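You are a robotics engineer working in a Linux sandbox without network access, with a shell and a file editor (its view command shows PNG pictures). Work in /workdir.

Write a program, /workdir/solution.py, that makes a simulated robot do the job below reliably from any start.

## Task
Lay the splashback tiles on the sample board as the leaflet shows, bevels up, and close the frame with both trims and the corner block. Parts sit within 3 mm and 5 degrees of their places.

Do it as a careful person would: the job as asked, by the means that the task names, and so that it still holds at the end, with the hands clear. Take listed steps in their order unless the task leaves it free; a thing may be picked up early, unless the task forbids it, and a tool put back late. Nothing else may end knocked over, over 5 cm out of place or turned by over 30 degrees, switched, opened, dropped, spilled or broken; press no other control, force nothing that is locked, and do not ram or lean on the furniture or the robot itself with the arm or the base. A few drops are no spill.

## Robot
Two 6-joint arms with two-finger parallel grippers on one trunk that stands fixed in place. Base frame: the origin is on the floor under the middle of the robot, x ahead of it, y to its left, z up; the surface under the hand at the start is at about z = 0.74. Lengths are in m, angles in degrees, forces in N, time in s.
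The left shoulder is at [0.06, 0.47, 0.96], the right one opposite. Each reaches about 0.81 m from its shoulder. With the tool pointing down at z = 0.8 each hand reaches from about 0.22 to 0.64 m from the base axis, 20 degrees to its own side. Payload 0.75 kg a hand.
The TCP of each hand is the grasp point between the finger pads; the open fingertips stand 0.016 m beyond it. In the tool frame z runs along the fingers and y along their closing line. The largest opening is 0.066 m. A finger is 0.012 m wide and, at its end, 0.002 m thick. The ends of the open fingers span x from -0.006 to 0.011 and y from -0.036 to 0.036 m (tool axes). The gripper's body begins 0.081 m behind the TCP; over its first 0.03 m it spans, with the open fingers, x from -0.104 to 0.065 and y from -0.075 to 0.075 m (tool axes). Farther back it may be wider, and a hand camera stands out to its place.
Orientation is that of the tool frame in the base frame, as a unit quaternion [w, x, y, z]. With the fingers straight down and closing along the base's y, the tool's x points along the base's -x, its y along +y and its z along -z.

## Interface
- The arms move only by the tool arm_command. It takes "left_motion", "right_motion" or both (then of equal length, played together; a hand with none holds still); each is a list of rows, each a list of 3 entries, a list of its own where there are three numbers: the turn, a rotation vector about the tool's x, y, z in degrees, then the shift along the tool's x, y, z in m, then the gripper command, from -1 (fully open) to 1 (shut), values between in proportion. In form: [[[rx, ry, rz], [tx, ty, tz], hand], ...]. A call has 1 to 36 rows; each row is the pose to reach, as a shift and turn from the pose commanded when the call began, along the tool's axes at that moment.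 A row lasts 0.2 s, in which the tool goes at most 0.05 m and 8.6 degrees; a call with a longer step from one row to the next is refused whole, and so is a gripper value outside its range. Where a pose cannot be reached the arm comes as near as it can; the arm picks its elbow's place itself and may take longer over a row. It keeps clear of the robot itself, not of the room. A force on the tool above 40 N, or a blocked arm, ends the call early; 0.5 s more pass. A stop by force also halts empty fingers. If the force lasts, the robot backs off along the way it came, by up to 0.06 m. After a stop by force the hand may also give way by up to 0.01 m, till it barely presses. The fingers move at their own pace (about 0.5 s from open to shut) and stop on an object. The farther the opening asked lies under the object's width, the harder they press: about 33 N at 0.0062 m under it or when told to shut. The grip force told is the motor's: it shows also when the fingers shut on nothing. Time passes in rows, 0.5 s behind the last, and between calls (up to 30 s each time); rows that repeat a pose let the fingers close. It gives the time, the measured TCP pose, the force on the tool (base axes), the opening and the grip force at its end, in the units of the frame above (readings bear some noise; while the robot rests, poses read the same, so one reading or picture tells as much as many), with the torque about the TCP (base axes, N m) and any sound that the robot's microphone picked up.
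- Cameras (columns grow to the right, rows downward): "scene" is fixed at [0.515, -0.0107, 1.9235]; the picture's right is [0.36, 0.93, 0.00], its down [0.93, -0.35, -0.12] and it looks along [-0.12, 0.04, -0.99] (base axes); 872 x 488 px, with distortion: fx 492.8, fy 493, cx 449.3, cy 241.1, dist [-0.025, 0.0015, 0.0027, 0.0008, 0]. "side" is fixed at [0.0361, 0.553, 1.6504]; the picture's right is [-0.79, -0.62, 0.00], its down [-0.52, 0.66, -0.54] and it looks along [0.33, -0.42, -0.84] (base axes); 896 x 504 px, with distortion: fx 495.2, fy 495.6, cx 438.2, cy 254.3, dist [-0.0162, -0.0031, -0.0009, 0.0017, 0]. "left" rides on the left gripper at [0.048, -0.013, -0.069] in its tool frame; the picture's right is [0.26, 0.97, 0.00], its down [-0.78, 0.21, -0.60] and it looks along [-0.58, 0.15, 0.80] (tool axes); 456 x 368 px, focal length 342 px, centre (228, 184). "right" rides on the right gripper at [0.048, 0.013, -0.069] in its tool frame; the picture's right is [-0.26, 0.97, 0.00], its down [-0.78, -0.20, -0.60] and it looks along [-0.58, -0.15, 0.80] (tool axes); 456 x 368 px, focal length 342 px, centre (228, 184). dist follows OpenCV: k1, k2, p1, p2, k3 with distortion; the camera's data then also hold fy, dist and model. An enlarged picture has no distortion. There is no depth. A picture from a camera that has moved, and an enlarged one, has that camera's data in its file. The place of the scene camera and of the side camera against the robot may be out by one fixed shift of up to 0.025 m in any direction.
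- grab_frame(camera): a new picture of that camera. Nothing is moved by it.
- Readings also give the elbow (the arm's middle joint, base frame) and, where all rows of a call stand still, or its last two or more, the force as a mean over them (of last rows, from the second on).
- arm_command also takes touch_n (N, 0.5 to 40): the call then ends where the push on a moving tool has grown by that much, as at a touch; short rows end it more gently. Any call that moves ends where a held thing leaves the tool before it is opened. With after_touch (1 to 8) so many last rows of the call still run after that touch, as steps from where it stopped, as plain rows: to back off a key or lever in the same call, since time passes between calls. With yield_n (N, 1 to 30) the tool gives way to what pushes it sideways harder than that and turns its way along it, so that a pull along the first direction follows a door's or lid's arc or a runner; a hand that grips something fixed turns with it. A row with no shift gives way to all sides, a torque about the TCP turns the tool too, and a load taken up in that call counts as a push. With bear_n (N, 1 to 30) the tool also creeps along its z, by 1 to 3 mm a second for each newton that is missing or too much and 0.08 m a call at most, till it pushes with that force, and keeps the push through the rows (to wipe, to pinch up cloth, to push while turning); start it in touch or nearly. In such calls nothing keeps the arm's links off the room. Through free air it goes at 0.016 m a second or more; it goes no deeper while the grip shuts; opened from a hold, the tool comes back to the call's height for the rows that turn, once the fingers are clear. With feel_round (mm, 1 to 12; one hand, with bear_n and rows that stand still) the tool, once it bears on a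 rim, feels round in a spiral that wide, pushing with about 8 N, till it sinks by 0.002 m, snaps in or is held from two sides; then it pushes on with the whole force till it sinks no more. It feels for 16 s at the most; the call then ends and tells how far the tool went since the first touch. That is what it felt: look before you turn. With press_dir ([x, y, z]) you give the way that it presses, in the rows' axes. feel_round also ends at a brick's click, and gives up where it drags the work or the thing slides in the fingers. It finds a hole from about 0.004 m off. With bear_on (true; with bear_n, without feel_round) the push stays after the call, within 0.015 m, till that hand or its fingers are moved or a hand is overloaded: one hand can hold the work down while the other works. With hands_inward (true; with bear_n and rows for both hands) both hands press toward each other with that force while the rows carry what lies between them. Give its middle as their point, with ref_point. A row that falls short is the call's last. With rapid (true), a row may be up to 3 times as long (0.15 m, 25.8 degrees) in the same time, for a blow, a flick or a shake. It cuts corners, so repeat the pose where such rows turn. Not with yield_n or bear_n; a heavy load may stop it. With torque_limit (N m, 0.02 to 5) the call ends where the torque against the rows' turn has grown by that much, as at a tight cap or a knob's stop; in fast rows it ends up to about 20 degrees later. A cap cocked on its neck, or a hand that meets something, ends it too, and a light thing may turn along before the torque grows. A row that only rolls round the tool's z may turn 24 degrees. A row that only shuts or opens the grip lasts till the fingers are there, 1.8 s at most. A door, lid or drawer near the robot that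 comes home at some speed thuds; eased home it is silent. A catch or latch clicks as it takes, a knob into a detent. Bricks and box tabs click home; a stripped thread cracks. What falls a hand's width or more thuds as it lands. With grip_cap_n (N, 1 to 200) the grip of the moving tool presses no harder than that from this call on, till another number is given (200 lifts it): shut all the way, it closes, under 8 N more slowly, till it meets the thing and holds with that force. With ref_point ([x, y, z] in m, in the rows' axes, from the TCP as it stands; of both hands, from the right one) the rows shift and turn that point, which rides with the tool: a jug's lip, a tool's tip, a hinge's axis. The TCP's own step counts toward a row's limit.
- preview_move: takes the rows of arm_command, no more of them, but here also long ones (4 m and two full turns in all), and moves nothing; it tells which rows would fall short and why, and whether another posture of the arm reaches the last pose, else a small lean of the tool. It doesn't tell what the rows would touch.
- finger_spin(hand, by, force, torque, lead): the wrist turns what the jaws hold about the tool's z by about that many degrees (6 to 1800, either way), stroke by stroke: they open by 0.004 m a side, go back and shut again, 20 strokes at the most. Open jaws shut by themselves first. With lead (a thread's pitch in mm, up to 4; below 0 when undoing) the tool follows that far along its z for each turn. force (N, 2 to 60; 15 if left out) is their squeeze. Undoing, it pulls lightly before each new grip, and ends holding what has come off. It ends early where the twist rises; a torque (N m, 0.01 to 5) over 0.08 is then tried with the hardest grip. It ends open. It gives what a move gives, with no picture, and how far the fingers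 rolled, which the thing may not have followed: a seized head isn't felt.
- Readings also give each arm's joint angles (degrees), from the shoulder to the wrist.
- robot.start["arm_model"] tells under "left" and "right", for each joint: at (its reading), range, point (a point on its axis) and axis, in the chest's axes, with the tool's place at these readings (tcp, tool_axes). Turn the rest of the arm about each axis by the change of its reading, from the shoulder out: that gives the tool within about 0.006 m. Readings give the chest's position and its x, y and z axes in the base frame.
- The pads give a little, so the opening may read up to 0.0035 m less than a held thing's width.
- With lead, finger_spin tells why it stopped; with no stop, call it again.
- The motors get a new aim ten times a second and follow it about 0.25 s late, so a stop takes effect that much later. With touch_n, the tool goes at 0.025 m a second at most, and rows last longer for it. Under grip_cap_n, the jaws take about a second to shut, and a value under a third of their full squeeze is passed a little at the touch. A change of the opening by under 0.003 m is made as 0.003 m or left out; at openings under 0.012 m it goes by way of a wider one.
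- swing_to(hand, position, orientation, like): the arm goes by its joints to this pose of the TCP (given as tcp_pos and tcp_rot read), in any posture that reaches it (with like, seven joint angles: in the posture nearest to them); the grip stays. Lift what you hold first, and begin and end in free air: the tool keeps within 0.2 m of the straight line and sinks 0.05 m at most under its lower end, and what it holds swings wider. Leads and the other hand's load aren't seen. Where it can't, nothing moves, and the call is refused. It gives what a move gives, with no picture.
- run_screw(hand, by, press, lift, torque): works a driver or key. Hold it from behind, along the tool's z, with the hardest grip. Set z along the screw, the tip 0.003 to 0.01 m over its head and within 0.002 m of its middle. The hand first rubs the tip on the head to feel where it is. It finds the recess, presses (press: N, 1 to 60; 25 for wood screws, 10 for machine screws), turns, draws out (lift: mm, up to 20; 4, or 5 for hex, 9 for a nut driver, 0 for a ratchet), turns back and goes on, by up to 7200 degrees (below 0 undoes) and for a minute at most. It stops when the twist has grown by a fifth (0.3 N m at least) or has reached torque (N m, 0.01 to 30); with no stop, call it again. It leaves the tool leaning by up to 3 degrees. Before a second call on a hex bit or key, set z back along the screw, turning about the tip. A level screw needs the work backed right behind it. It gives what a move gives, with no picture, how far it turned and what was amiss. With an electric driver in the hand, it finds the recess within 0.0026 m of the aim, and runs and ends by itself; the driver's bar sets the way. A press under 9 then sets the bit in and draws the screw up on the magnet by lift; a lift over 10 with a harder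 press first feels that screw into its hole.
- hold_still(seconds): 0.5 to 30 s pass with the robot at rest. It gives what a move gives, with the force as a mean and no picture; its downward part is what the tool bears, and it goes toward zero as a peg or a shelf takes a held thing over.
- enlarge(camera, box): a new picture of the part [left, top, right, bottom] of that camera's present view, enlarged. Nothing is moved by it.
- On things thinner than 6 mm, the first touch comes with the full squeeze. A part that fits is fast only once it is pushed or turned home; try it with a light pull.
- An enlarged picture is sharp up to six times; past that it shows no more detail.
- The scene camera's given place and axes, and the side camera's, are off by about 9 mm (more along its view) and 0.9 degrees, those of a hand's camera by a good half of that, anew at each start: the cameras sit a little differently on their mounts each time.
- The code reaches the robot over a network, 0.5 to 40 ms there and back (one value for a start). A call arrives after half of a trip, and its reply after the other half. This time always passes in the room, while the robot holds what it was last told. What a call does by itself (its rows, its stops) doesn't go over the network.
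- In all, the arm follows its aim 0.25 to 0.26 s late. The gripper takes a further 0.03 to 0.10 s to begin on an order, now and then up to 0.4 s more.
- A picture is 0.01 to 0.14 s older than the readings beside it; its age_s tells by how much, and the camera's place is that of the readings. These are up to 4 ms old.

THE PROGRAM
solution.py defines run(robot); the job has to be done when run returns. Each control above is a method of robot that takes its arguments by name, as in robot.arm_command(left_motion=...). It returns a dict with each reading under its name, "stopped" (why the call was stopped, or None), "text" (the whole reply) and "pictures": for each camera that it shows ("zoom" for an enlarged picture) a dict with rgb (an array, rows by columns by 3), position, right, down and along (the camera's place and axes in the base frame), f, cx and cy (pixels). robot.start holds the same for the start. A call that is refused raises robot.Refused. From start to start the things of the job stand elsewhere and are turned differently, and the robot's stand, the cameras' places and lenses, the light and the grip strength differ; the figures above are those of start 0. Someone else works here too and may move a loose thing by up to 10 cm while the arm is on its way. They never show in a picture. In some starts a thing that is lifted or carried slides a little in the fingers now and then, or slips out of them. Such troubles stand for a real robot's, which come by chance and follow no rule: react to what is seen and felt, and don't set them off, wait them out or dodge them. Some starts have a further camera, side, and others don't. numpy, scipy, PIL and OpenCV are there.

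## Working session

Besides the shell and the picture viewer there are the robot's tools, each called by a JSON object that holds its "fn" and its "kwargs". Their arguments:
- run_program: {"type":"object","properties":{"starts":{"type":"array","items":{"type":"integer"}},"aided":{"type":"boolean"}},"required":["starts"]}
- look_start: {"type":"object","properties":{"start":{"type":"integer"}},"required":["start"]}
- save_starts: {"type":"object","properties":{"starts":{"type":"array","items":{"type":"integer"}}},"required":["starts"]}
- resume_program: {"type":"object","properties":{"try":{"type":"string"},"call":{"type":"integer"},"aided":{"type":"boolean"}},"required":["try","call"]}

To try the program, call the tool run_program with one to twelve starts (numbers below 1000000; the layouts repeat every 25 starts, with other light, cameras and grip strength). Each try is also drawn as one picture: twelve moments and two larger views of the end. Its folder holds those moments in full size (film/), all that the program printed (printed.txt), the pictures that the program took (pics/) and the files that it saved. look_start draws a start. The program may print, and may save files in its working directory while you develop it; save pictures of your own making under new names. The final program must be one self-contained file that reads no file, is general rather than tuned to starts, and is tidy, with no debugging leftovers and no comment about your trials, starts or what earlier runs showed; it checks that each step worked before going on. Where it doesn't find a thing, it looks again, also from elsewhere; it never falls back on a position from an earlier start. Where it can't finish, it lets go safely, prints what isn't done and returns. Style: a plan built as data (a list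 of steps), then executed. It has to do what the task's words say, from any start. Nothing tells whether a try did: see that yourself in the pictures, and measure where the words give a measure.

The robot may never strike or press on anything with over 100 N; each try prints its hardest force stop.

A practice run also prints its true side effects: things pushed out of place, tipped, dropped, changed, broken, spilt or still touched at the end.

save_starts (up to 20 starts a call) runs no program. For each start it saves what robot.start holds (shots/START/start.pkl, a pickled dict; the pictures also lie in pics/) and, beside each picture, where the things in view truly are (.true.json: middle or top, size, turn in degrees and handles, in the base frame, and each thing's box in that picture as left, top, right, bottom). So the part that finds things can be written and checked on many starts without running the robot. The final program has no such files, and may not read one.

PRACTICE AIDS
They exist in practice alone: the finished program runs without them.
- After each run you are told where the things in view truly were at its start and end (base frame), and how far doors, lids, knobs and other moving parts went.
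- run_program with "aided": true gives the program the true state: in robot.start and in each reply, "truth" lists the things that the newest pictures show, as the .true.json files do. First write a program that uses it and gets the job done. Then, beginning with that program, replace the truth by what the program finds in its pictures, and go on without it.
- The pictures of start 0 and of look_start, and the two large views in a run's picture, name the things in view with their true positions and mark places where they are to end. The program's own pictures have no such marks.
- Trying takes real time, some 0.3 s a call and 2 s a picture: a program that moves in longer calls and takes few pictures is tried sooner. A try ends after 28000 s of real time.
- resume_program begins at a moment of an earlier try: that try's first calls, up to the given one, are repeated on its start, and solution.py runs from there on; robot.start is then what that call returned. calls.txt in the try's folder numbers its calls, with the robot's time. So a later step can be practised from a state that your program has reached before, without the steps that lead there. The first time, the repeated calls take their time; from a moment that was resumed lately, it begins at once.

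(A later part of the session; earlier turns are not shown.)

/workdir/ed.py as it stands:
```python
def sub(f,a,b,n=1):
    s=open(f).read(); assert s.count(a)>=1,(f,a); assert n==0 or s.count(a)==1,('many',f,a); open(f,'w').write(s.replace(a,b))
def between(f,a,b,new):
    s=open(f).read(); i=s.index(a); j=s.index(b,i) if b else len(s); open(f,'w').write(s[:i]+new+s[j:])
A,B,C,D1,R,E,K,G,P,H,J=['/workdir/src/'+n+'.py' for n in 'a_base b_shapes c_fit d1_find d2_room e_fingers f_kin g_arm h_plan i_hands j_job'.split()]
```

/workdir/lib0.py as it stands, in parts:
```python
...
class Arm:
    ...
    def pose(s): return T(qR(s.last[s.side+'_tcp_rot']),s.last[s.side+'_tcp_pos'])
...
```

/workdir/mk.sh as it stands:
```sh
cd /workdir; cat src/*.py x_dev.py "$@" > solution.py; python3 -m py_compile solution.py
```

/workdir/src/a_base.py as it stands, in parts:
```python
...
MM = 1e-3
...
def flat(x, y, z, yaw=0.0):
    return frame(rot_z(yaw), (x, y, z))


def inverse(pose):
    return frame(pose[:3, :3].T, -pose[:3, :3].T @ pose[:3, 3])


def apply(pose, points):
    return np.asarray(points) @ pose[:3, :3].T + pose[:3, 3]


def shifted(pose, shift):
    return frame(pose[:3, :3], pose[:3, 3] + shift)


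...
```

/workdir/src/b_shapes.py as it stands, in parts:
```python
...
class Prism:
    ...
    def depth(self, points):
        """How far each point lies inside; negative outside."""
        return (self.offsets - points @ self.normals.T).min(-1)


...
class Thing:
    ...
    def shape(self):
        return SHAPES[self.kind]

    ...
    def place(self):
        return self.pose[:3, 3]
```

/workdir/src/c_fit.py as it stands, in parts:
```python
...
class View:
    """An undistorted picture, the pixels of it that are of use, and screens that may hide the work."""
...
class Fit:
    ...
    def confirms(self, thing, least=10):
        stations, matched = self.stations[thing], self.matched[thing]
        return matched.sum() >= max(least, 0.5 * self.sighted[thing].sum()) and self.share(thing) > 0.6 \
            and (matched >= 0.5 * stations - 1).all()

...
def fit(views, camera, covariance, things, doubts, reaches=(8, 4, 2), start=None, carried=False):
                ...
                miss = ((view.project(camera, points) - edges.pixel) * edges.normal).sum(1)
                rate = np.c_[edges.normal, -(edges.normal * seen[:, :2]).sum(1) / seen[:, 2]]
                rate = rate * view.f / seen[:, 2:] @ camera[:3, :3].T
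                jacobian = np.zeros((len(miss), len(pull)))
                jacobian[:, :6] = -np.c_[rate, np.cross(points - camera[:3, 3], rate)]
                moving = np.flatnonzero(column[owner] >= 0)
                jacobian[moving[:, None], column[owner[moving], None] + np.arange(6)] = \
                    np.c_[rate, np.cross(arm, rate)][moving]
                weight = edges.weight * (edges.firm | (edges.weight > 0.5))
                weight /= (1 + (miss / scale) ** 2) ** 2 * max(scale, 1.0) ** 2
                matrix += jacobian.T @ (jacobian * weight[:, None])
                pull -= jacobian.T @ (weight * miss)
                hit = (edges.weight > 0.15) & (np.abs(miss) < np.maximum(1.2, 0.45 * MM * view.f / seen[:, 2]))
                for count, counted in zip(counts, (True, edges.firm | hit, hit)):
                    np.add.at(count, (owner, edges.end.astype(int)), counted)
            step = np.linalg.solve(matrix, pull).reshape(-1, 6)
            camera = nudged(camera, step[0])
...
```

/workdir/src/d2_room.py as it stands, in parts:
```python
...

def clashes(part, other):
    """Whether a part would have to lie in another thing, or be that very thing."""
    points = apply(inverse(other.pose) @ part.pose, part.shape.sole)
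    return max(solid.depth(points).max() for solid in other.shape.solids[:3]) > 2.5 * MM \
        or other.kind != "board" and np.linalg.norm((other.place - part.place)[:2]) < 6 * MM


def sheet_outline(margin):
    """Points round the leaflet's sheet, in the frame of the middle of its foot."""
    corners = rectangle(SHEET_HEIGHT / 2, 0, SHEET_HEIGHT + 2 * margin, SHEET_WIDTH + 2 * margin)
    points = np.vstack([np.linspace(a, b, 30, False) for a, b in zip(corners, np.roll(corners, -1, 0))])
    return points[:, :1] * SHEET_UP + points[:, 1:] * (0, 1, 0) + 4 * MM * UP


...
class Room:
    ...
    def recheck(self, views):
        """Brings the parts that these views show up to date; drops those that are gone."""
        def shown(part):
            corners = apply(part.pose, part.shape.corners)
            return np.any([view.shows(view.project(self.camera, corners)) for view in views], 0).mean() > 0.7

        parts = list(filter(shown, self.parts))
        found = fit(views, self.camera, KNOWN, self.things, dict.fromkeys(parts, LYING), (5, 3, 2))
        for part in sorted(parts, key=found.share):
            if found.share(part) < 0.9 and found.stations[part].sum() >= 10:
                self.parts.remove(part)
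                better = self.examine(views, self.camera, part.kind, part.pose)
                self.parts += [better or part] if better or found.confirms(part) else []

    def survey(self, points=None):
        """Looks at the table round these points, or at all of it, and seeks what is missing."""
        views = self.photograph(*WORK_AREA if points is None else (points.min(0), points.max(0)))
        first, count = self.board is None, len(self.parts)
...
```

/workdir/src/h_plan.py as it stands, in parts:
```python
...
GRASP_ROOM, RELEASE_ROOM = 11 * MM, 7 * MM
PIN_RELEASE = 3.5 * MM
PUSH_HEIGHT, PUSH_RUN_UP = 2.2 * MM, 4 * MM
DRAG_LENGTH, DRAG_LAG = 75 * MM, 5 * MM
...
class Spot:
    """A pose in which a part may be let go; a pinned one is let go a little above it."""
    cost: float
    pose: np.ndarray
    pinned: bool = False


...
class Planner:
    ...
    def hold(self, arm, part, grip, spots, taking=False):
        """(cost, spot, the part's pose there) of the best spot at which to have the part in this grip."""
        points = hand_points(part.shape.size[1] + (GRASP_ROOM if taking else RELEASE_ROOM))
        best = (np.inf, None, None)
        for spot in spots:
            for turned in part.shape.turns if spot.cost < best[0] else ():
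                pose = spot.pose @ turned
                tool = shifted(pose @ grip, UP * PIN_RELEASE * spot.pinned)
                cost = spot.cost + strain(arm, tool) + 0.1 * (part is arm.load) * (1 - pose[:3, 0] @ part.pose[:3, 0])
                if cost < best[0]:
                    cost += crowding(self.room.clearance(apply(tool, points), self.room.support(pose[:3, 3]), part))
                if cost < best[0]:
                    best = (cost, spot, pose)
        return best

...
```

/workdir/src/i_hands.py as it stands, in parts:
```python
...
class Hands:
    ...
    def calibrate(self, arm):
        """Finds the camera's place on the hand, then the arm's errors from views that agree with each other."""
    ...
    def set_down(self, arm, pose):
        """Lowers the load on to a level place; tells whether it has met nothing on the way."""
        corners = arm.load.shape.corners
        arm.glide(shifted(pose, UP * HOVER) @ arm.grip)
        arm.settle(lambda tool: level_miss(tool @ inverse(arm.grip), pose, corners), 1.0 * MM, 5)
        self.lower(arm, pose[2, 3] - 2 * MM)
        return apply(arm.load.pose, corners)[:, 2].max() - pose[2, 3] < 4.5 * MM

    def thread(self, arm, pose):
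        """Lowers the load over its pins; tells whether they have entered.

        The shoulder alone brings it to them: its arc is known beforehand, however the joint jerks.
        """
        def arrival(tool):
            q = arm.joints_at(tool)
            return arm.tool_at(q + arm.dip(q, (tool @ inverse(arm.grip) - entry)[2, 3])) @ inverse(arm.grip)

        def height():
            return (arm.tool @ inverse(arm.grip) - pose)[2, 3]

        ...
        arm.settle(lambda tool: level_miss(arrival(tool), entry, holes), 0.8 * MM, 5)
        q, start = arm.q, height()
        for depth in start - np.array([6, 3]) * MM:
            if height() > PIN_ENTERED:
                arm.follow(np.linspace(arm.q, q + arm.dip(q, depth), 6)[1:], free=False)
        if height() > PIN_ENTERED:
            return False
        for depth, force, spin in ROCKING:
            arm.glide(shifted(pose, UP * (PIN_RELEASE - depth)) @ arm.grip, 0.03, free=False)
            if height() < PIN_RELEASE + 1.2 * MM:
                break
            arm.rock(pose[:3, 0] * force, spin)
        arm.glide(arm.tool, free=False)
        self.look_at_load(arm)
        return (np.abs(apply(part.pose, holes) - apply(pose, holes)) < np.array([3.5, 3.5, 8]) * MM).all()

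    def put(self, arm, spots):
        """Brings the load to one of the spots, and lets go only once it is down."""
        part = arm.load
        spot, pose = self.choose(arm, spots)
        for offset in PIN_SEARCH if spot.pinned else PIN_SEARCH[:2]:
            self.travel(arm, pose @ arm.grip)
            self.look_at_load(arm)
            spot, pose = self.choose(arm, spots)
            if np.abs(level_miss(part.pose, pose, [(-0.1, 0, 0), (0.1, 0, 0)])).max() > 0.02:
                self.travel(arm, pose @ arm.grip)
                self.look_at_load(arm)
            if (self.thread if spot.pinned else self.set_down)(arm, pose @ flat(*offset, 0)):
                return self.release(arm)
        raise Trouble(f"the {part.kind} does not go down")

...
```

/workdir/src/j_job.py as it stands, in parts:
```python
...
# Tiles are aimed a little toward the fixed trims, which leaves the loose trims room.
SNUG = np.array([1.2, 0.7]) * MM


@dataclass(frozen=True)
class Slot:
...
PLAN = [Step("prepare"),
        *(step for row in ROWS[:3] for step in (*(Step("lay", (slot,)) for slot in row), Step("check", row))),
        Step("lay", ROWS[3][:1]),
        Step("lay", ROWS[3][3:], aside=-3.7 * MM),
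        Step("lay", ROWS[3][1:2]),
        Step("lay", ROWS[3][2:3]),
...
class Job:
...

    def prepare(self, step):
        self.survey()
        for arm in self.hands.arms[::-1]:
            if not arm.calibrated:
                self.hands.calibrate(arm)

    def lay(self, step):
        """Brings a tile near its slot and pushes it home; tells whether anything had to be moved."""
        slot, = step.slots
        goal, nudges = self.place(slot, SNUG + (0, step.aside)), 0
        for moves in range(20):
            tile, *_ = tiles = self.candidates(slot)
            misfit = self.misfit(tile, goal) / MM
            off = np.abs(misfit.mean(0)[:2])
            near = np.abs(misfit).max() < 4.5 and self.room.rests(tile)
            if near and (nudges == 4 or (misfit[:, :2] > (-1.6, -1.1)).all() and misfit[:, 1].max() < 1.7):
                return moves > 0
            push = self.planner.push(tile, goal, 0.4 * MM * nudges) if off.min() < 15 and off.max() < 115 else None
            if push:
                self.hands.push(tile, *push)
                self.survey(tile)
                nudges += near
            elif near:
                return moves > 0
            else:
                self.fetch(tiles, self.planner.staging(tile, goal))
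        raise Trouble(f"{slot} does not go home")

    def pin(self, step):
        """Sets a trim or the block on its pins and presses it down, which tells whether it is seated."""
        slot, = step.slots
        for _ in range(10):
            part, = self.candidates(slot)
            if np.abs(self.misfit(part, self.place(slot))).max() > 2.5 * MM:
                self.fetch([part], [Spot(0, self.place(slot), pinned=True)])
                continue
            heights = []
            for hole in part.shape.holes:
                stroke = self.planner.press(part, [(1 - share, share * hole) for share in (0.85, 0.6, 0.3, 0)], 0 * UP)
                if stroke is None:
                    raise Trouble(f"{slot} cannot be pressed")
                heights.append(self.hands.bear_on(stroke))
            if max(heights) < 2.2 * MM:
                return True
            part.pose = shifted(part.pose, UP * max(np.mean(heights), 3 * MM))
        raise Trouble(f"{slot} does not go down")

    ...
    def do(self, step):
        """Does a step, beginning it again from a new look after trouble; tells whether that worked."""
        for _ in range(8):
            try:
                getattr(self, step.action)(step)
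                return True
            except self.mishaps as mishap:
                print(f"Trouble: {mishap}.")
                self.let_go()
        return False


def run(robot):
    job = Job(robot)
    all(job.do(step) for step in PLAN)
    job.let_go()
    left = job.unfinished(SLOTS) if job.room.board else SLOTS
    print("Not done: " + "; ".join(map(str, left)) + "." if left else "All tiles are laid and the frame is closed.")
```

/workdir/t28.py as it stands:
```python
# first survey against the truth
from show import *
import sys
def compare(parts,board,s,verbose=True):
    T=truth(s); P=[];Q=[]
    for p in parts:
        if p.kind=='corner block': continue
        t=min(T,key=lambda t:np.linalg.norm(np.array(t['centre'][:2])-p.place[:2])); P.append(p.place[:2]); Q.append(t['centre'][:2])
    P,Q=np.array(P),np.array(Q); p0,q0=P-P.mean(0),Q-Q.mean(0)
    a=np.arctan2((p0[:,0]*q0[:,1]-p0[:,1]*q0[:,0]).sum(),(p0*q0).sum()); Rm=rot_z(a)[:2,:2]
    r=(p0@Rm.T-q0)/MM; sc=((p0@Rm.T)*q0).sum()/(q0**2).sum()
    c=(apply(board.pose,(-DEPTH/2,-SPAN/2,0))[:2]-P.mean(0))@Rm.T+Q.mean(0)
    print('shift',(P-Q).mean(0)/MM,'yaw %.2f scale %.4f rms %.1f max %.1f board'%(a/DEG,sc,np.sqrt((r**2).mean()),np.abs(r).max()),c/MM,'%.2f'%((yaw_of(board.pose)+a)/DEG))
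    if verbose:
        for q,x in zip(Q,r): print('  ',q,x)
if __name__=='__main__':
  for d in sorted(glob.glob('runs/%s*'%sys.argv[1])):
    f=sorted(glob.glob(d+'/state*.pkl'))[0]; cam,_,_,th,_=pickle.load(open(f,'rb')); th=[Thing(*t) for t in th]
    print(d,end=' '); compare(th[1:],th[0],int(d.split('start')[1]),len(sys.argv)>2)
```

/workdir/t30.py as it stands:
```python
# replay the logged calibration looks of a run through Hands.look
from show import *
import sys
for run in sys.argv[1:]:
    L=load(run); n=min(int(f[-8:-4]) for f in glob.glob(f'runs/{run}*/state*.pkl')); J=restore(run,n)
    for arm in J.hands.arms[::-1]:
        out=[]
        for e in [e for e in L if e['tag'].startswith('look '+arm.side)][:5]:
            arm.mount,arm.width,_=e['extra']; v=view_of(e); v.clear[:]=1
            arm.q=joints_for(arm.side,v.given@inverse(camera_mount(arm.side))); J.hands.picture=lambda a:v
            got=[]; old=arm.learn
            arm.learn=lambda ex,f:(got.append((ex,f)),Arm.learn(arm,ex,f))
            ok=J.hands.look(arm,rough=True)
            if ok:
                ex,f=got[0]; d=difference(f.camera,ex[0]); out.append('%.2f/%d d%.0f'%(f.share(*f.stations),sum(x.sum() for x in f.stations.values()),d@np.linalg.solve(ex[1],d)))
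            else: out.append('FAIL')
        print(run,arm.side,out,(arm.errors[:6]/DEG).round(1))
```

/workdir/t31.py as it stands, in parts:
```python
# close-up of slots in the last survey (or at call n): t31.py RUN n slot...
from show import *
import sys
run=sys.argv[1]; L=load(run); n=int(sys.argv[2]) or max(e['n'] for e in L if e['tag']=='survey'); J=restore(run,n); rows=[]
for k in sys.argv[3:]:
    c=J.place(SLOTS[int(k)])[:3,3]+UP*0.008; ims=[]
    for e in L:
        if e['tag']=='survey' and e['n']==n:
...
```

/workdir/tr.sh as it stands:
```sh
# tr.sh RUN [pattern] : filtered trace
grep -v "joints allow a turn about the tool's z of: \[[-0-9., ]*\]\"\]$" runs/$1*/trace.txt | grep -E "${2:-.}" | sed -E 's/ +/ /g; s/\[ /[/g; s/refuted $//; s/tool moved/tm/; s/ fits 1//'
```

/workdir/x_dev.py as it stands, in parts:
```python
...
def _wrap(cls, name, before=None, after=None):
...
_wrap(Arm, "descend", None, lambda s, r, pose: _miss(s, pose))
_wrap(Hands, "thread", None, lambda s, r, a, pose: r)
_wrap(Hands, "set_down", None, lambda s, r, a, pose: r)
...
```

```bash
cd /workdir && python3 - <<'E'
from ed import *
sub(C,"(edges.weight > 0.5))","(edges.weight > 0.45))")
between(R,'def clashes(part, other):','def sheet_outline','''def overlap(part, other):
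    """The least level shift that takes a part out of another thing, pins apart."""
    points, shift = apply(inverse(other.pose) @ part.pose, part.shape.sole), np.zeros(3)
    for solid in other.shape.solids[:3]:
        sides = solid.normals[:, 2] == 0
        depths = solid.offsets[sides] - points[solid.depth(points) > 0] @ solid.normals[sides].T - 0.3 * MM
        depths = depths.max(0, initial=0)
        shift += solid.normals[sides][np.argmin(depths)] * depths.min()
    return other.pose[:3, :3] @ shift * (1, 1, 0)


def clashes(part, other):
    """Whether a part would have to lie in another thing, or be that very thing."""
    return np.linalg.norm(overlap(part, other)) > 2.5 * MM \\
        or other.kind != "board" and np.linalg.norm((other.place - part.place)[:2]) < 6 * MM


''')
sub(R,'''                self.parts += [better or part] if better or found.confirms(part) else []
''','''                self.parts += [better or part] if better or found.confirms(part) else []
        for part, other in 4 * list(itertools.permutations(self.things, 2)):
            if part in parts:
                part.pose = shifted(part.pose, overlap(part, other) / 2)
''')
sub(R,'''"""Brings the parts that these views show up to date; drops those that are gone."""''','''"""Brings the parts that these views show up to date, drops those that are gone, and parts any that overlap."""''')
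between(J,'''    def prepare(self, step):''','''    def lay(''','''    def prepare(self, step):
        self.survey()
        for arm in self.hands.arms[::-1]:
            self.hands.calibrate(arm)

''')
sub(J,'''        for _ in range(8):
            try:
                getattr(self, step.action)(step)
''','''        for attempt in range(9):
            try:
                if attempt == 4 and step.action != "prepare":
                    self.prepare(step)
                getattr(self, step.action)(step)
''')
sub(J,'''    all(job.do(step) for step in PLAN)
''','''    for step in PLAN:
        if not job.do(step) and step.action != "check":
            break
''')
E
(python3 t27.py 023_start31 022 > v/o1.txt &) ; python3 t27.py 023_start45 021 > v/o2.txt; while pgrep -f t27.py >/dev/null; do sleep 1; done; cat v/o1.txt v/o2.txt | sed 's/   / /g'; bash tr.sh 023_start31 | awk '($1>=1484 && $1<=1660)' | grep -E "CARRY|look#|hole|refine|settle|thread|trouble in put|take:" | cut -c1-280
```

```text
023_start31 least parts 17 examines 2 of 73
 0 x 1.0 y -1.4 -0.8 0.4; 1 x 0.9 y -4.4 0.5 1.3 0.4; 2 x 0.8 y -2.0 -1.1 0.6 0.1 -1.1; 3 x 1.2 y 0.6 1.1; 4 x 1.4 y -2.4 1.0 1.7 1.2 1.8 1.1 1.9 1.2 1.8; 5 x 1.4 y -1.5 1.6; 6 x 1.3 y -1.2 1.4; 7 x 1.5 y -0.4 0.6 -1.0 0.5; 8 x 1.7 y -0.8 1.0; 9 x 1.5 y -3.5 1.2; 10 x 0.0 y 0.3 0.9; 13 x 1.6 y -2.6 1.6; 11 x 1.7 y -2.1 0.4 1.0; 12 x 1.7 y -1.2 1.3; 14 x -0.6 y 0.4 -0.1; 15 x -0.2 y -0.6; 16 x -0.6 y -0.3;
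022 least parts 17 examines 42 of 53
 0 x 1.0 y 0.1 -1.2 0.4 1.0 0.5; 1 x 0.9 y -5.3 1.0 1.5 1.1; 2 x 0.9 y -1.2 1.7; 3 x 1.4 y -1.1 0.7; 4 x 1.5 y -2.1 1.4 0.7; 5 x 0.9 y -0.3; 6 x -0.0 y 0.3;
023_start45 least parts 17 examines 2 of 56
 0 x 0.9 y -0.9 -0.1 0.8; 1 x 1.0 y -0.5 1.4; 2 x 1.0 y 0.4; 3 x 0.8 y -0.8 0.9; 4 x 1.3 y -1.4 1.4; 5 x 1.4 y 0.7 1.4; 6 x 1.4 y -0.1 0.6 -0.1; 7 x 1.3 y -0.9 0.5; 8 x 1.7 y 1.2; 9 x 1.7 y -2.0 -1.4 0.3 1.1 0.5; 10 x -0.2 y 0.8; 13 x 0.1 y -2.1 -0.3 1.7 0.2; 11 x 1.9 y -1.1 1.0 0.3 1.5; 12 x 1.9 y -0.9 1.9; 14 x -0.2 y -0.1; 15 x 0.0 y -0.1; 16 x -0.1 y 0.3;
021 least parts 16 examines 5 of 61
 0 x 0.9 y -0.7 0.7 1.8 1.0 0.5; 1 x 0.9 y 1.0; 2 x 0.9 y -1.9 -0.2; 3 x 1.2 y -1.1 1.0; 4 x 1.2 y -1.1 1.3; 5 x 1.2 y -2.3 0.1; 6 x 1.2 y -3.6 -1.0 0.5; 7 x 1.2 y -0.2; 8 x 1.2 y -2.0 0.4; 9 x 1.2 y -2.5 -0.1; 10 x 0.5 y 1.1 0.5; 13 x 0.9 y -2.9 -0.4; 11 x 1.1 y -1.1 -0.0; 12 x 1.1 y -2.0 -0.8;
1484.0 866 CARRY right long trim [340.8 53.9 740. ] cost 1.7 tilt 22 off 0 spots 1
1486.8 868 look#196 True share 0.94 of 299 tm [1.3 -1.2 -0.2] [-0.2 -0. -0.1] long trim [137. 11.] [140. 11.] vs guess [0.2 -0.7 -0. -0. 0. 0.1] b(-289.7 -90.1 -0.0 | -0.0 -0.0 77.4) slot[-82.7 58.8 -11.6] max 115.3 
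1488.6 870 settle x0 [0.7 -0.8] -> [0.7 -0.8]
1491.1 872 take: width 15.0 miss [1.8 2.7 0.5] rot [0.4 -0.3 0.1] F [-1.6 -3.6 1.9]
1493.8 874 look#197 True share 0.97 of 243 tm [-0.5 0.4 0.4] [0. -0.1 0. ] long trim [58. 0.] [62. 0.] vs guess [-0.7 -0.4 0.5 0.4 -0. -0. ] b(-207.8 -149.9 39.9 | -0.2 -0.4 90.2) slot[-0.8 -1. 28.3] max 29.5 
1494.9 876 look#198 True share 0.95 of 222 tm [-0. -0.1 -0. ] [-0. 0. 0.] long trim [58. 0.] [62. 0.] vs guess [-0.3 -0.4 0.2 0.2 0.1 -0. ] b(-204.4 -147.6 32.9 | -0.6 -0.6 90.2) slot[2.6 1.3 21.3] max 22.9 
1494.9 877 hole#199 None
1494.9 878 hole#200 [1. -0.8]
1494.9 878 refine: slot[2.9 2.7 21.4] max 23.0
1497.4 881 settle x3 [1.1 0.8 1. 0.8] -> [0.3 0.7 -0.4 0.7]
1500.5 883 thread: False
1502.0 885 look#201 True share 0.96 of 247 tm [0.3 -0.1 -0.1] [-0. 0. -0.] long trim [58. 0.] [64. 0.] vs guess [0.3 -0.3 -0.8 0.9 0. -0.2] b(-205.7 -149.1 38.7 | -0.4 -1.0 89.8) slot[1.3 -0.2 27.1] max 29.6 
1503.0 887 look#202 True share 0.95 of 207 tm [-0. 0. 0.1] [0. -0. 0.] long trim [57. 0.] [63. 0.] vs guess [-0.2 -0.3 0.4 0.1 0.1 -0.1] b(-206.6 -148.8 30.4 | -0.2 -0.5 89.9) slot[0.4 0.1 18.8] max 20.2 
1503.0 888 hole#203 None
1503.0 889 hole#204 [0.2 -0.2]
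1503.0 889 refine: slot[0.5 0.7 18.8] max 20.2
1507.0 894 settle x5 [-1. -0.6 -0.6 -0.6] -> [-1.1 -1.4 -1.1 -1.4]
1510.1 896 thread: False
1511.8 898 look#205 True share 0.96 of 248 tm [-0. 0. 0.1] [0. 0. 0.] long trim [57. 0.] [62. 0.] vs guess [-0.1 -0.4 -0. 0.6 0.1 -0.2] b(-205.9 -147.0 41.2 | -0.4 -1.2 90.1) slot[1.1 1.9 29.6] max 32.7 
1512.9 900 look#206 True share 0.92 of 213 tm [0. -0. 0.] [0. -0. -0.] long trim [57. 0.] [63. 0.] vs guess [-0.1 -0.5 0.2 0.2 0. -0.1] b(-204.6 -147.2 31.3 | -0.9 -0.8 89.8) slot[2.4 1.7 19.7] max 22.0 
1512.9 901 hole#207 None
1512.9 902 hole#208 [0. 0.2]
1512.9 902 refine: slot[2.3 2.2 19.7] max 22.0
1513.8 903 settle x1 [0.5 -0.4 1.1 -0.4] -> [0.7 0.5 0.4 0.5]
1516.9 905 thread: False
1518.6 907 look#209 True share 0.95 of 230 tm [-0.4 0. -0.1] [0. 0. 0.] long trim [56. 0.] [62. 0.] vs guess [-0.5 -0.3 -0.3 0.6 0.1 -0.1] b(-207.8 -150.0 40.0 | 0.1 -0.5 90.1) slot[-0.8 -1.1 28.4] max 29.8 
1519.7 909 look#210 True share 0.95 of 204 tm [0.2 0.1 0.2] [0. -0. -0.] long trim [56. 0.] [61. 0.] vs guess [0.1 -0.2 0.3 -0.1 0.1 -0.1] b(-205.3 -148.6 32.0 | -0.3 -0.4 90.0) slot[1.7 0.3 20.4] max 21.5 
1519.7 910 hole#211 None
1519.7 911 hole#212 [-0.2 -0.2]
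1519.7 911 refine: slot[1.8 0.3 20.4] max 21.5
1519.7 911 settle x0 [-0.1 -0.4 0.3 -0.4] -> [-0.1 -0.4 0.3 -0.4]
1523.6 915 look#213 True share 0.92 of 194 tm [0.1 0.1 -0.1] [-0. -0. 0.] long trim [53. 0.] [57. 0.] vs guess [-0.2 -0.2 2.4 -0. -0. -0. ] b(-207.6 -149.7 16.6 | -0.3 0.0 90.1) slot[-0.6 -0.8 5. ] max 5.1 
1523.6 915 thread: True
1537.3 922 look#215 True share 0.99 of 592 tm [0. -0.4 -0.2] [0.1 0.1 0. ] 
1539.5 924 settle x1 [-0. 2.1] -> [-1. -0.]
1554.7 931 look#216 True share 0.96 of 507 tm [-0.2 -0.3 -0.1] [0.1 0.1 0. ] 
1556.2 932 settle x0 [-1.2 -0.2] -> [-1.2 -0.2]
1561.0 935 CARRY right short trim [737.3 -343. 740. ] cost 5.5 tilt 37 off -59 spots 1
1572.7 939 look#217 True share 0.98 of 129 tm [-0.2 0.3 0.6] [-0. -0.2 -0. ] short trim [113. 14.] [115. 14.] vs guess [0.1 -0.1 -0. -0. -0. 0. ] b(108.7 -484.3 -0.0 | 0.0 -0.0 -25.7) 
1574.0 941 settle x0 [0.1 1.1] -> [0.1 1.1]
1576.5 943 take: width 15.4 miss [0.8 2. -3.1] rot [-0. -0.1 0.2] F [-12.1 -3.5 4.1]
1576.5 943 !! trouble in put the short trim cannot be set down as it is held
1593.5 957 CARRY right short trim [372. -150.1 740. ] cost 2.2 tilt 12 off 0 spots 1
1599.5 959 look#224 True share 0.85 of 285 tm [-0.1 0.9 0.1] [0.1 -0. -0.3] short trim [98. 10.] [102. 11.] vs guess [-0.1 1.3 -0. -0. 0. -0.2] b(-257.8 -292.0 -0.0 | -0.0 -0.0 119.4) 
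1600.9 961 settle x0 [-0.6 -0.6] -> [-0.6 -0.6]
1603.5 963 take: width 15.0 miss [-2.5 -1.4 -2.8] rot [-0.2 0.3 0.2] F [-2.1 -2. 2.9]
1603.5 963 !! trouble in put the short trim cannot be set down as it is held
1619.1 977 CARRY right short trim [325.8 28.8 740. ] cost 2.1 tilt 12 off 0 spots 1
1625.5 979 look#231 True share 0.92 of 208 tm [-0.4 -0.7 -0.2] [-0.1 0.1 0.2] short trim [103. 11.] [103. 11.] vs guess [0.4 0.9 -0. 0. 0. -0.1] b(-304.4 -113.7 -0.0 | -0.0 -0.0 90.6) 
1627.1 981 settle x0 [-1.2 -0.2] -> [-1.2 -0.2]
1629.6 983 take: width 15.0 miss [0.5 1.5 -0.7] rot [0.1 -0.1 0.1] F [-5.9 -8.1 2.1]
1629.6 983 !! trouble in put the short trim cannot be set down as it is held
1643.3 997 CARRY right short trim [327.1 29.7 740. ] cost 2.1 tilt 12 off 0 spots 1
1649.2 999 look#238 True share 0.91 of 215 tm [0.3 -0.3 0.2] [-0. -0. -0.] short trim [102. 10.] [102. 11.] vs guess [0.3 0.8 -0. -0. 0. -0. ] b(-303.3 -112.9 -0.0 | -0.0 -0.0 90.7) 
1650.9 1001 settle x0 [-0.9 -1.1] -> [-0.9 -1.1]
1653.4 1003 take: width 15.0 miss [0.5 1.2 0.4] rot [0.2 -0.3 0.2] F [0.4 0.2 1.9]
1657.9 1005 look#239 True share 0.92 of 127 tm [-0.2 0.4 -0.4] [0. 0. 0.1] short trim [35. 0.] [40. 0.] vs guess [-0.7 0.1 -1.2 -0.2 -0.7 -0. ] b(-100.6 -305.3 37.3 | -0.3 -0.4 0.0) slot[-1.1 0.5 25.7] max 26.5 
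1659.0 1007 look#240 True share 0.97 of 115 tm [0.2 0. -0.1] [-0. 0. 0.] short trim [37. 1.] [39. 2.] vs guess [-1.6 -0.1 0.6 -0. 0.4 -0.2] b(-97.6 -301.5 31.5 | 1.0 -0.4 -0.1) slot[1.9 4.3 19.9] max 20.7 
1659.0 1008 hole#241 [0.2 -0.5]
1659.0 1009 hole#242 [0.2 -0.5]
1659.0 1009 refine: slot[3.8 3.9 19.9] max 20.7
```

```bash
cd /workdir && python3 - <<'E'
from ed import *
sub(P,'''    """A pose in which a part may be let go; a pinned one is let go a little above it."""
    cost: float
    pose: np.ndarray
    pinned: bool = False
''','''    """A pose in which a part may be left; one that goes on pins is let go above it, and drops."""
    cost: float
    pose: np.ndarray
    drop: float = 0.0
''')
sub(P,"PIN_RELEASE = 3.5 * MM\n","")
sub(P,"UP * PIN_RELEASE * spot.pinned","UP * spot.drop")
sub(H,"    def thread(self, arm, pose):","    def thread(self, arm, pose, drop):")
sub(H,"UP * (PIN_RELEASE - depth)","UP * (drop - depth)")
sub(H,"if height() < PIN_RELEASE + 1.2 * MM:","if height() < drop + 1.2 * MM:")
sub(H,"        return (np.abs(apply(part.pose, holes) - apply(pose, holes)) < np.array([3.5, 3.5, 8]) * MM).all()",
"        return (np.abs(apply(part.pose, holes) - apply(pose, holes)) < (3.5 * MM, 3.5 * MM, 6.5 * MM + drop / 2)).all()")
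sub(H,"PIN_SEARCH if spot.pinned else","PIN_SEARCH if spot.drop else")
sub(H,'''            if (self.thread if spot.pinned else self.set_down)(arm, pose @ flat(*offset, 0)):
''','''            if self.thread(arm, pose @ flat(*offset, 0), spot.drop) if spot.drop else self.set_down(arm, pose):
''')
sub(J,"[Spot(0, self.place(slot), pinned=True)]","[Spot(cost, self.place(slot), drop) for cost, drop in PIN_DROPS]")
sub(J,"SNUG = np.array([1.2, 0.7]) * MM\n","""SNUG = np.array([1.2, 0.7]) * MM
# (cost, height) at which to let go on the pins: low, unless the fingers would meet the tiles.
PIN_DROPS = [(0, 3.5 * MM), (1.3, 5 * MM), (2.6, 6.5 * MM), (4, 8 * MM)]
""")
sub(J,'if attempt == 4 and step.action != "prepare":','if attempt == 4:')
sub('x_dev.py','_wrap(Hands, "thread", None, lambda s, r, a, pose: r)','_wrap(Hands, "thread", None, lambda s, r, a, pose, drop: "drop %.1f %s" % (drop / MM, r))')
sub('t23.py',".pinned",".drop",0)
E
grep -n "pinned\|PIN_RELEASE" src/*.py x_*.py
python3 t23.py 6 12 | cut -c1-250; python3 t19.py 2>&1 | tail -15 | cut -c1-150; bash mk.sh
```

```text
x_exp.py:6:    if len(part.shape.holes) < 2 or not spots[0].pinned: return _put(self, arm, spots)
6 [0.66 0.15] True 0 t 48 {'calls': 504, 'surveys': 7, 'rows': 4030, 'head': 36, 'looks': 93, 'carry': 17, 'maxcost': 5.6, 'views': 48, 'push': 24, 'pushcost': 1.1, 'relay': 4, 'drag': 3}
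12 [0.51 0.2 ] True 0 t 41 {'calls': 412, 'surveys': 7, 'rows': 3157, 'head': -3, 'looks': 80, 'carry': 17, 'maxcost': 4.3, 'views': 38, 'push': 17, 'pushcost': 1.7, 'drag': 3, 'relay': 1}
0 17 t 10.4 minshare 0.92 blk [np.float64(1.0)] scale 0.9996 res 0.7 [0.49, 0.53, 0.56, 0.61, 0.65] [1.18, 1.19, 1.23, 1.28]
1 17 t 11.3 minshare 0.92 blk [np.float64(0.92)] scale 1.0005 res 0.6 [0.39, 0.4, 0.56, 0.6, 0.61] [1.14, 1.17, 1.17, 1.19]
2 17 t 12.6 minshare 0.95 blk [np.float64(0.98)] scale 1.0017 res 0.8 [0.33, 0.39, 0.42, 0.56, 0.59] [1.14, 1.15, 1.19, 1.19]
3 17 t 10.8 minshare 0.97 blk [np.float64(1.0)] scale 1.0003 res 0.6 [0.37, 0.39, 0.41, 0.48, 0.58] [1.19, 1.21, 1.22, 1.25]
4 17 t 10.4 minshare 0.79 blk [np.float64(1.0)] scale 0.9985 res 0.7 [0.33, 0.34, 0.4, 0.46, 0.53] [1.11, 1.23, 1.26, 1.28]
5 17 t 9.2 minshare 0.94 blk [np.float64(0.98)] scale 1.0003 res 0.6 [0.41, 0.43, 0.58, 0.59, 0.6] [1.21, 1.22, 1.22, 1.22]
6 17 t 10.1 minshare 0.95 blk [np.float64(1.0)] scale 1.0007 res 0.6 [0.42, 0.44, 0.44, 0.55, 0.57] [1.09, 1.13, 1.22, 1.22]
7 17 t 10.7 minshare 0.97 blk [np.float64(1.0)] scale 1.0000 res 0.7 [0.37, 0.37, 0.4, 0.52, 0.59] [1.13, 1.18, 1.2, 1.23]
8 17 t 10.6 minshare 0.96 blk [np.float64(0.98)] scale 0.9996 res 0.6 [0.38, 0.56, 0.57, 0.57, 0.58] [1.12, 1.2, 1.2, 1.22]
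9 17 t 11.2 minshare 0.92 blk [np.float64(1.0)] scale 1.0004 res 0.5 [0.36, 0.45, 0.52, 0.59, 0.6] [1.15, 1.18, 1.19, 1.23]
10 17 t 8.5 minshare 0.97 blk [np.float64(1.0)] scale 1.0003 res 0.5 [0.36, 0.4, 0.43, 0.5, 0.59] [1.17, 1.18, 1.19, 1.23]
11 17 t 12.4 minshare 0.96 blk [np.float64(1.0)] scale 0.9994 res 0.9 [0.38, 0.41, 0.51, 0.52, 0.56] [1.15, 1.15, 1.19, 1.23]
12 17 t 11.6 minshare 0.85 blk [np.float64(0.96)] scale 0.9997 res 0.9 [0.32, 0.32, 0.33, 0.35, 0.37] [1.1, 1.11, 1.13, 1.21]
22 17 t 9.9 minshare 0.88 blk [np.float64(1.0)] scale 1.0000 res 0.9 [0.34, 0.4, 0.52, 0.55, 0.57] [1.08, 1.1, 1.11, 1.18]
```

{"fn": "run_program", "kwargs": {"starts": [37,101,102,109,110,116]}}

```text
start 37: the program ran to its end; ended at 1560 s after 1028 calls; force stops 0; side effects: none; picture: runs/024_start37/film.png
truly, at the start (base frame, m): black tile middle [0.238, 0.506, 0.745], turned -61.0 degrees; black tile middle [0.353, 0.312, 0.745], turned -96.0 degrees; black tile middle [0.248, -0.191, 0.745], turned -131.0 degrees; grey half tile middle [0.346, -0.26, 0.745], turned 167.0 degrees; grey tile middle [0.238, 0.356, 0.745], turned 159.0 degrees; grey tile middle [0.445, 0.446, 0.745], turned 65.0 degrees; grey half tile middle [0.439, -0.338, 0.745], turned -124.0 degrees; black tile middle [0.535, 0.34, 0.745], turned -174.0 degrees; green tile middle [0.234, -0.335, 0.745], turned 95.0 degrees; black tile middle [0.695, 0.365, 0.745], turned 102.0 degrees; grey half tile middle [0.5, -0.461, 0.745], turned -10.0 degrees; grey tile middle [0.355, 0.469, 0.745], turned -85.0 degrees; grey tile middle [0.436, 0.281, 0.745], turned -89.0 degrees; grey half tile middle [0.43, -0.204, 0.745], turned 156.0 degrees; short oak trim middle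 [0.614, -0.299, 0.747], turned 69.0 degrees; long oak trim middle [0.225, 0.146, 0.747], turned -98.0 degrees
truly, at the end (base frame, m): black tile middle [0.392, 0.149, 0.757], turned -90.0 degrees; black tile middle [0.49, 0.05, 0.757], turned 90.0 degrees; black tile middle [0.49, -0.048, 0.757], turned 90.0 degrees; grey half tile middle [0.342, -0.074, 0.757], turned 90.0 degrees; grey tile middle [0.342, 0.0, 0.757], turned -90.0 degrees; grey tile middle [0.441, 0.002, 0.757], turned -90.0 degrees; grey half tile middle [0.343, 0.174, 0.757], turned 180.0 degrees; black tile middle [0.49, 0.149, 0.757], turned 90.0 degrees; green tile middle [0.392, 0.051, 0.757], turned -90.0 degrees; black tile middle [0.391, -0.048, 0.757], turned 90.0 degrees; grey half tile middle [0.441, 0.174, 0.757], turned 0.0 degrees; grey tile middle [0.342, 0.1, 0.757], turned -90.0 degrees; grey tile middle [0.441, 0.101, 0.757], turned -90.0 degrees; grey half tile middle [0.44, -0.073, 0.757], turned 180.0 degrees; short oak trim middle [0.415, -0.107, 0.759], turned 0.0 degrees; long oak trim middle [0.307, 0.05, 0.759], turned 90.0 degrees
[1413 s, call 915] Trouble: the long trim does not go down.
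[1437 s, call 923] While letting go: the left arm does not get where it is sent.
[1560 s, call 1028] All tiles are laid and the frame is closed.
cpu 227 s

start 101: the program ran to its end; ended at 1464 s after 926 calls; force stops 0; side effects: none; picture: runs/024_start101/film.png
truly, at the start (base frame, m): black tile middle [0.339, 0.401, 0.745], turned -48.0 degrees; black tile middle [0.44, 0.215, 0.745], turned -89.0 degrees; black tile middle [0.365, -0.449, 0.745], turned 139.0 degrees; grey half tile middle [0.666, -0.305, 0.745], turned -71.0 degrees; grey tile middle [0.353, 0.216, 0.745], turned -108.0 degrees; grey tile middle [0.514, 0.363, 0.745], turned -85.0 degrees; grey half tile middle [0.509, -0.355, 0.745], turned -20.0 degrees; black tile middle [0.733, 0.282, 0.745], turned -78.0 degrees; green tile middle [0.525, -0.519, 0.745], turned 110.0 degrees; black tile middle [0.628, 0.353, 0.745], turned 18.0 degrees; grey half tile middle [0.488, -0.257, 0.745], turned -82.0 degrees; grey tile middle [0.431, 0.368, 0.745], turned -91.0 degrees; grey tile middle [0.544, 0.206, 0.745], turned -17.0 degrees; grey half tile middle [0.741, -0.407, 0.745], turned 144.0 degrees; short oak trim middle [0.6, -0.392, 0.747], turned -90.0 degrees; long oak trim middle [0.368, -0.163, 0.747], turned -76.0 degrees
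truly, at the end (base frame, m): black tile middle [0.59, 0.05, 0.757], turned 90.0 degrees; black tile middle [0.59, -0.147, 0.757], turned -90.0 degrees; black tile middle [0.59, -0.049, 0.757], turned 90.0 degrees; grey half tile middle [0.441, 0.074, 0.757], turned -91.0 degrees; grey tile middle [0.443, -0.099, 0.757], turned 90.0 degrees; grey tile middle [0.541, 0.001, 0.757], turned -90.0 degrees; grey half tile middle [0.541, -0.173, 0.757], turned 0.0 degrees; black tile middle [0.492, -0.147, 0.757], turned -90.0 degrees; green tile middle [0.492, -0.049, 0.757], turned -90.0 degrees; black tile middle [0.492, 0.05, 0.757], turned -90.0 degrees; grey half tile middle [0.541, 0.075, 0.757], turned 90.0 degrees; grey tile middle [0.541, -0.099, 0.757], turned -90.0 degrees; grey tile middle [0.443, 0.0, 0.757], turned -90.0 degrees; grey half tile middle [0.442, -0.172, 0.757], turned 180.0 degrees; short oak trim middle [0.515, -0.207, 0.759], turned -180.0 degrees; long oak trim middle [0.408, -0.05, 0.759], turned -90.0 degrees
[842 s, call 502] Trouble: the black tile does not lie well in the fingers.
[1464 s, call 926] All tiles are laid and the frame is closed.
cpu 175 s

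start 102: the program ran to its end; ended at 1522 s after 992 calls; force stops 0; side effects: none; picture: runs/024_start102/film.png
truly, at the start (base frame, m): black tile middle [0.356, 0.377, 0.745], turned -129.0 degrees; black tile middle [0.446, 0.136, 0.745], turned -84.0 degrees; black tile middle [0.336, -0.359, 0.745], turned 106.0 degrees; grey half tile middle [0.581, -0.394, 0.745], turned -9.0 degrees; grey tile middle [0.344, 0.119, 0.745], turned -95.0 degrees; grey tile middle [0.542, 0.317, 0.745], turned -90.0 degrees; grey half tile middle [0.715, -0.422, 0.745], turned -109.0 degrees; black tile middle [0.681, 0.153, 0.745], turned 129.0 degrees; green tile middle [0.377, -0.502, 0.745], turned -82.0 degrees; black tile middle [0.735, 0.311, 0.745], turned -172.0 degrees; grey half tile middle [0.422, -0.352, 0.745], turned -164.0 degrees; grey tile middle [0.459, 0.294, 0.745], turned -92.0 degrees; grey tile middle [0.557, 0.124, 0.745], turned -59.0 degrees; grey half tile middle [0.477, -0.429, 0.745], turned -83.0 degrees; short oak trim middle [0.429, -0.607, 0.747], turned -177.0 degrees; long oak trim middle [0.33, -0.128, 0.747], turned 96.0 degrees
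truly, at the end (base frame, m): black tile middle [0.59, -0.248, 0.757], turned 90.0 degrees; black tile middle [0.59, -0.149, 0.757], turned -90.0 degrees; black tile middle [0.59, -0.05, 0.757], turned -90.0 degrees; grey half tile middle [0.541, -0.025, 0.757], turned 0.0 degrees; grey tile middle [0.541, -0.099, 0.757], turned -90.0 degrees; grey tile middle [0.541, -0.198, 0.757], turned -90.0 degrees; grey half tile middle [0.442, -0.273, 0.757], turned -90.0 degrees; black tile middle [0.492, -0.249, 0.757], turned 90.0 degrees; green tile middle [0.492, -0.149, 0.757], turned 90.0 degrees; black tile middle [0.492, -0.05, 0.757], turned 90.0 degrees; grey half tile middle [0.443, -0.026, 0.757], turned 90.0 degrees; grey tile middle [0.443, -0.1, 0.757], turned -90.0 degrees; grey tile middle [0.443, -0.199, 0.757], turned -90.0 degrees; grey half tile middle [0.541, -0.273, 0.757], turned 0.0 degrees; short oak trim middle [0.515, -0.307, 0.759], turned -180.0 degrees; long oak trim middle [0.408, -0.149, 0.759], turned 90.0 degrees
[162 s, call 86] Trouble: the black tile is not where it should be.
[258 s, call 147] Trouble: the left arm was stopped: stopped in row 32 (left hand): the held thing left the tool; the commanded pose is now the measured one.
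[549 s, call 345] Trouble: the right arm was stopped: stopped in row 14 (right hand): the held thing left the tool; the commanded pose is now the measured one.
[705 s, call 457] Trouble: the green tile does not lie well in the fingers.
[793 s, call 517] Trouble: the left arm was stopped: stopped in row 11 (left hand): the held thing left the tool; the commanded pose is now the measured one.
[1522 s, call 992] All tiles are laid and the frame is closed.
cpu 237 s

start 109: the program ran to its end; ended at 1803 s after 1182 calls; force stops 0; side effects: none; picture: runs/024_start109/film.png
truly, at the start (base frame, m): black tile middle [0.411, 0.408, 0.745], turned -98.0 degrees; black tile middle [0.503, 0.258, 0.745], turned -87.0 degrees; black tile middle [0.438, -0.249, 0.745], turned -93.0 degrees; grey half tile middle [0.397, -0.368, 0.745], turned 140.0 degrees; grey tile middle [0.424, 0.253, 0.745], turned -88.0 degrees; grey tile middle [0.597, 0.413, 0.745], turned 120.0 degrees; grey half tile middle [0.701, -0.302, 0.745], turned -165.0 degrees; black tile middle [0.672, 0.223, 0.745], turned -30.0 degrees; green tile middle [0.481, -0.425, 0.745], turned -95.0 degrees; black tile middle [0.715, 0.342, 0.745], turned -2.0 degrees; grey half tile middle [0.603, -0.319, 0.745], turned -170.0 degrees; grey tile middle [0.496, 0.432, 0.745], turned -98.0 degrees; grey tile middle [0.576, 0.289, 0.745], turned -90.0 degrees; grey half tile middle [0.515, -0.3, 0.745], turned -151.0 degrees; short oak trim middle [0.767, -0.383, 0.747], turned 173.0 degrees; long oak trim middle [0.39, -0.033, 0.747], turned -99.0 degrees
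truly, at the end (base frame, m): black tile middle [0.542, 0.1, 0.757], turned -90.0 degrees; black tile middle [0.64, -0.099, 0.757], turned -90.0 degrees; black tile middle [0.64, 0.0, 0.757], turned 90.0 degrees; grey half tile middle [0.492, -0.123, 0.757], turned 90.0 degrees; grey tile middle [0.493, -0.049, 0.757], turned -90.0 degrees; grey tile middle [0.492, 0.05, 0.757], turned 90.0 degrees; grey half tile middle [0.591, -0.123, 0.757], turned -90.0 degrees; black tile middle [0.64, 0.099, 0.757], turned -90.0 degrees; green tile middle [0.542, 0.001, 0.757], turned 90.0 degrees; black tile middle [0.542, -0.099, 0.757], turned -90.0 degrees; grey half tile middle [0.591, 0.124, 0.757], turned -180.0 degrees; grey tile middle [0.591, -0.049, 0.757], turned -90.0 degrees; grey tile middle [0.591, 0.051, 0.757], turned -90.0 degrees; grey half tile middle [0.492, 0.124, 0.757], turned 0.0 degrees; short oak trim middle [0.565, -0.157, 0.759], turned -180.0 degrees; long oak trim middle [0.457, 0.0, 0.759], turned -90.0 degrees
[1802 s, call 1182] All tiles are laid and the frame is closed.
cpu 194 s

start 110: the program ran to its end; ended at 1660 s after 1065 calls; force stops 1, the hardest at 40 N; side effects: none; picture: runs/024_start110/film.png
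truly, at the start (base frame, m): black tile middle [0.417, 0.518, 0.745], turned 44.0 degrees; black tile middle [0.5, 0.271, 0.745], turned -91.0 degrees; black tile middle [0.391, -0.285, 0.745], turned 161.0 degrees; grey half tile middle [0.5, -0.235, 0.745], turned -138.0 degrees; grey tile middle [0.401, 0.285, 0.745], turned 27.0 degrees; grey tile middle [0.579, 0.406, 0.745], turned -117.0 degrees; grey half tile middle [0.645, -0.45, 0.745], turned -145.0 degrees; black tile middle [0.749, 0.321, 0.745], turned -111.0 degrees; green tile middle [0.628, -0.203, 0.745], turned -2.0 degrees; black tile middle [0.77, 0.456, 0.745], turned 167.0 degrees; grey half tile middle [0.522, -0.39, 0.745], turned 52.0 degrees; grey tile middle [0.49, 0.4, 0.745], turned -90.0 degrees; grey tile middle [0.597, 0.236, 0.745], turned -98.0 degrees; grey half tile middle [0.581, -0.281, 0.745], turned 143.0 degrees; short oak trim middle [0.73, -0.312, 0.747], turned 154.0 degrees; long oak trim middle [0.394, 0.071, 0.747], turned -80.0 degrees
truly, at the end (base frame, m): black tile middle [0.64, 0.1, 0.757], turned 90.0 degrees; black tile middle [0.64, 0.001, 0.757], turned -90.0 degrees; black tile middle [0.64, -0.099, 0.757], turned 90.0 degrees; grey half tile middle [0.591, 0.124, 0.757], turned 180.0 degrees; grey tile middle [0.492, -0.049, 0.757], turned 89.0 degrees; grey tile middle [0.591, -0.049, 0.757], turned 90.0 degrees; grey half tile middle [0.591, -0.123, 0.757], turned -90.0 degrees; black tile middle [0.541, -0.099, 0.757], turned 90.0 degrees; green tile middle [0.542, 0.001, 0.757], turned 90.0 degrees; black tile middle [0.542, 0.099, 0.757], turned 90.0 degrees; grey half tile middle [0.491, -0.123, 0.757], turned -1.0 degrees; grey tile middle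 [0.492, 0.05, 0.757], turned -90.0 degrees; grey tile middle [0.591, 0.051, 0.757], turned -90.0 degrees; grey half tile middle [0.491, 0.124, 0.757], turned -180.0 degrees; short oak trim middle [0.565, -0.157, 0.759], turned 180.0 degrees; long oak trim middle [0.457, 0.0, 0.759], turned -90.0 degrees
[1263 s, call 748] Trouble: the left arm was stopped: stopped in row 1 (left hand): the force on the tool passed its limit at 40 N (the readings are from after the stop); the commanded pose is now the measured one.
[1574 s, call 959] Trouble: no half tile can be reached.
[1574 s, call 968] Trouble: no half tile can be reached.
[1574 s, call 977] Trouble: no half tile can be reached.
[1574 s, call 986] Trouble: no half tile can be reached.
[1654 s, call 1038] Trouble: no half tile can be reached.
[1654 s, call 1047] Trouble: no half tile can be reached.
[1654 s, call 1056] Trouble: no half tile can be reached.
[1654 s, call 1065] Trouble: no half tile can be reached.
dev abort
cpu 165 s

start 116: the program ran to its end; ended at 1436 s after 898 calls; force stops 0; side effects: none; picture: runs/024_start116/film.png
truly, at the start (base frame, m): black tile middle [0.437, 0.366, 0.745], turned 87.0 degrees; black tile middle [0.446, 0.114, 0.745], turned -87.0 degrees; black tile middle [0.341, -0.51, 0.745], turned 3.0 degrees; grey half tile middle [0.525, -0.409, 0.745], turned 22.0 degrees; grey tile middle [0.355, 0.157, 0.745], turned -116.0 degrees; grey tile middle [0.521, 0.248, 0.745], turned -84.0 degrees; grey half tile middle [0.366, -0.409, 0.745], turned -111.0 degrees; black tile middle [0.667, 0.142, 0.745], turned -142.0 degrees; green tile middle [0.379, -0.657, 0.745], turned 39.0 degrees; black tile middle [0.713, 0.275, 0.745], turned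 -130.0 degrees; grey half tile middle [0.613, -0.623, 0.745], turned -115.0 degrees; grey tile middle [0.442, 0.251, 0.745], turned -90.0 degrees; grey tile middle [0.558, 0.106, 0.745], turned -101.0 degrees; grey half tile middle [0.444, -0.483, 0.745], turned -12.0 degrees; short oak trim middle [0.648, -0.505, 0.747], turned 18.0 degrees; long oak trim middle [0.332, -0.085, 0.747], turned -84.0 degrees
truly, at the end (base frame, m): black tile middle [0.59, -0.249, 0.757], turned 90.0 degrees; black tile middle [0.59, -0.15, 0.757], turned -90.0 degrees; black tile middle [0.59, -0.051, 0.757], turned -90.0 degrees; grey half tile middle [0.54, -0.026, 0.757], turned 90.0 degrees; grey tile middle [0.541, -0.099, 0.757], turned -90.0 degrees; grey tile middle [0.541, -0.198, 0.757], turned -90.0 degrees; grey half tile middle [0.441, -0.273, 0.757], turned -91.0 degrees; black tile middle [0.491, -0.249, 0.757], turned -90.0 degrees; green tile middle [0.492, -0.15, 0.757], turned 90.0 degrees; black tile middle [0.491, -0.05, 0.757], turned 90.0 degrees; grey half tile middle [0.442, -0.026, 0.757], turned -90.0 degrees; grey tile middle [0.442, -0.199, 0.757], turned -91.0 degrees; grey tile middle [0.442, -0.1, 0.757], turned -89.0 degrees; grey half tile middle [0.541, -0.274, 0.757], turned 0.0 degrees; short oak trim middle [0.515, -0.307, 0.759], turned 180.0 degrees; long oak trim middle [0.408, -0.15, 0.759], turned -90.0 degrees
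[1435 s, call 898] All tiles are laid and the frame is closed.
cpu 181 s
```

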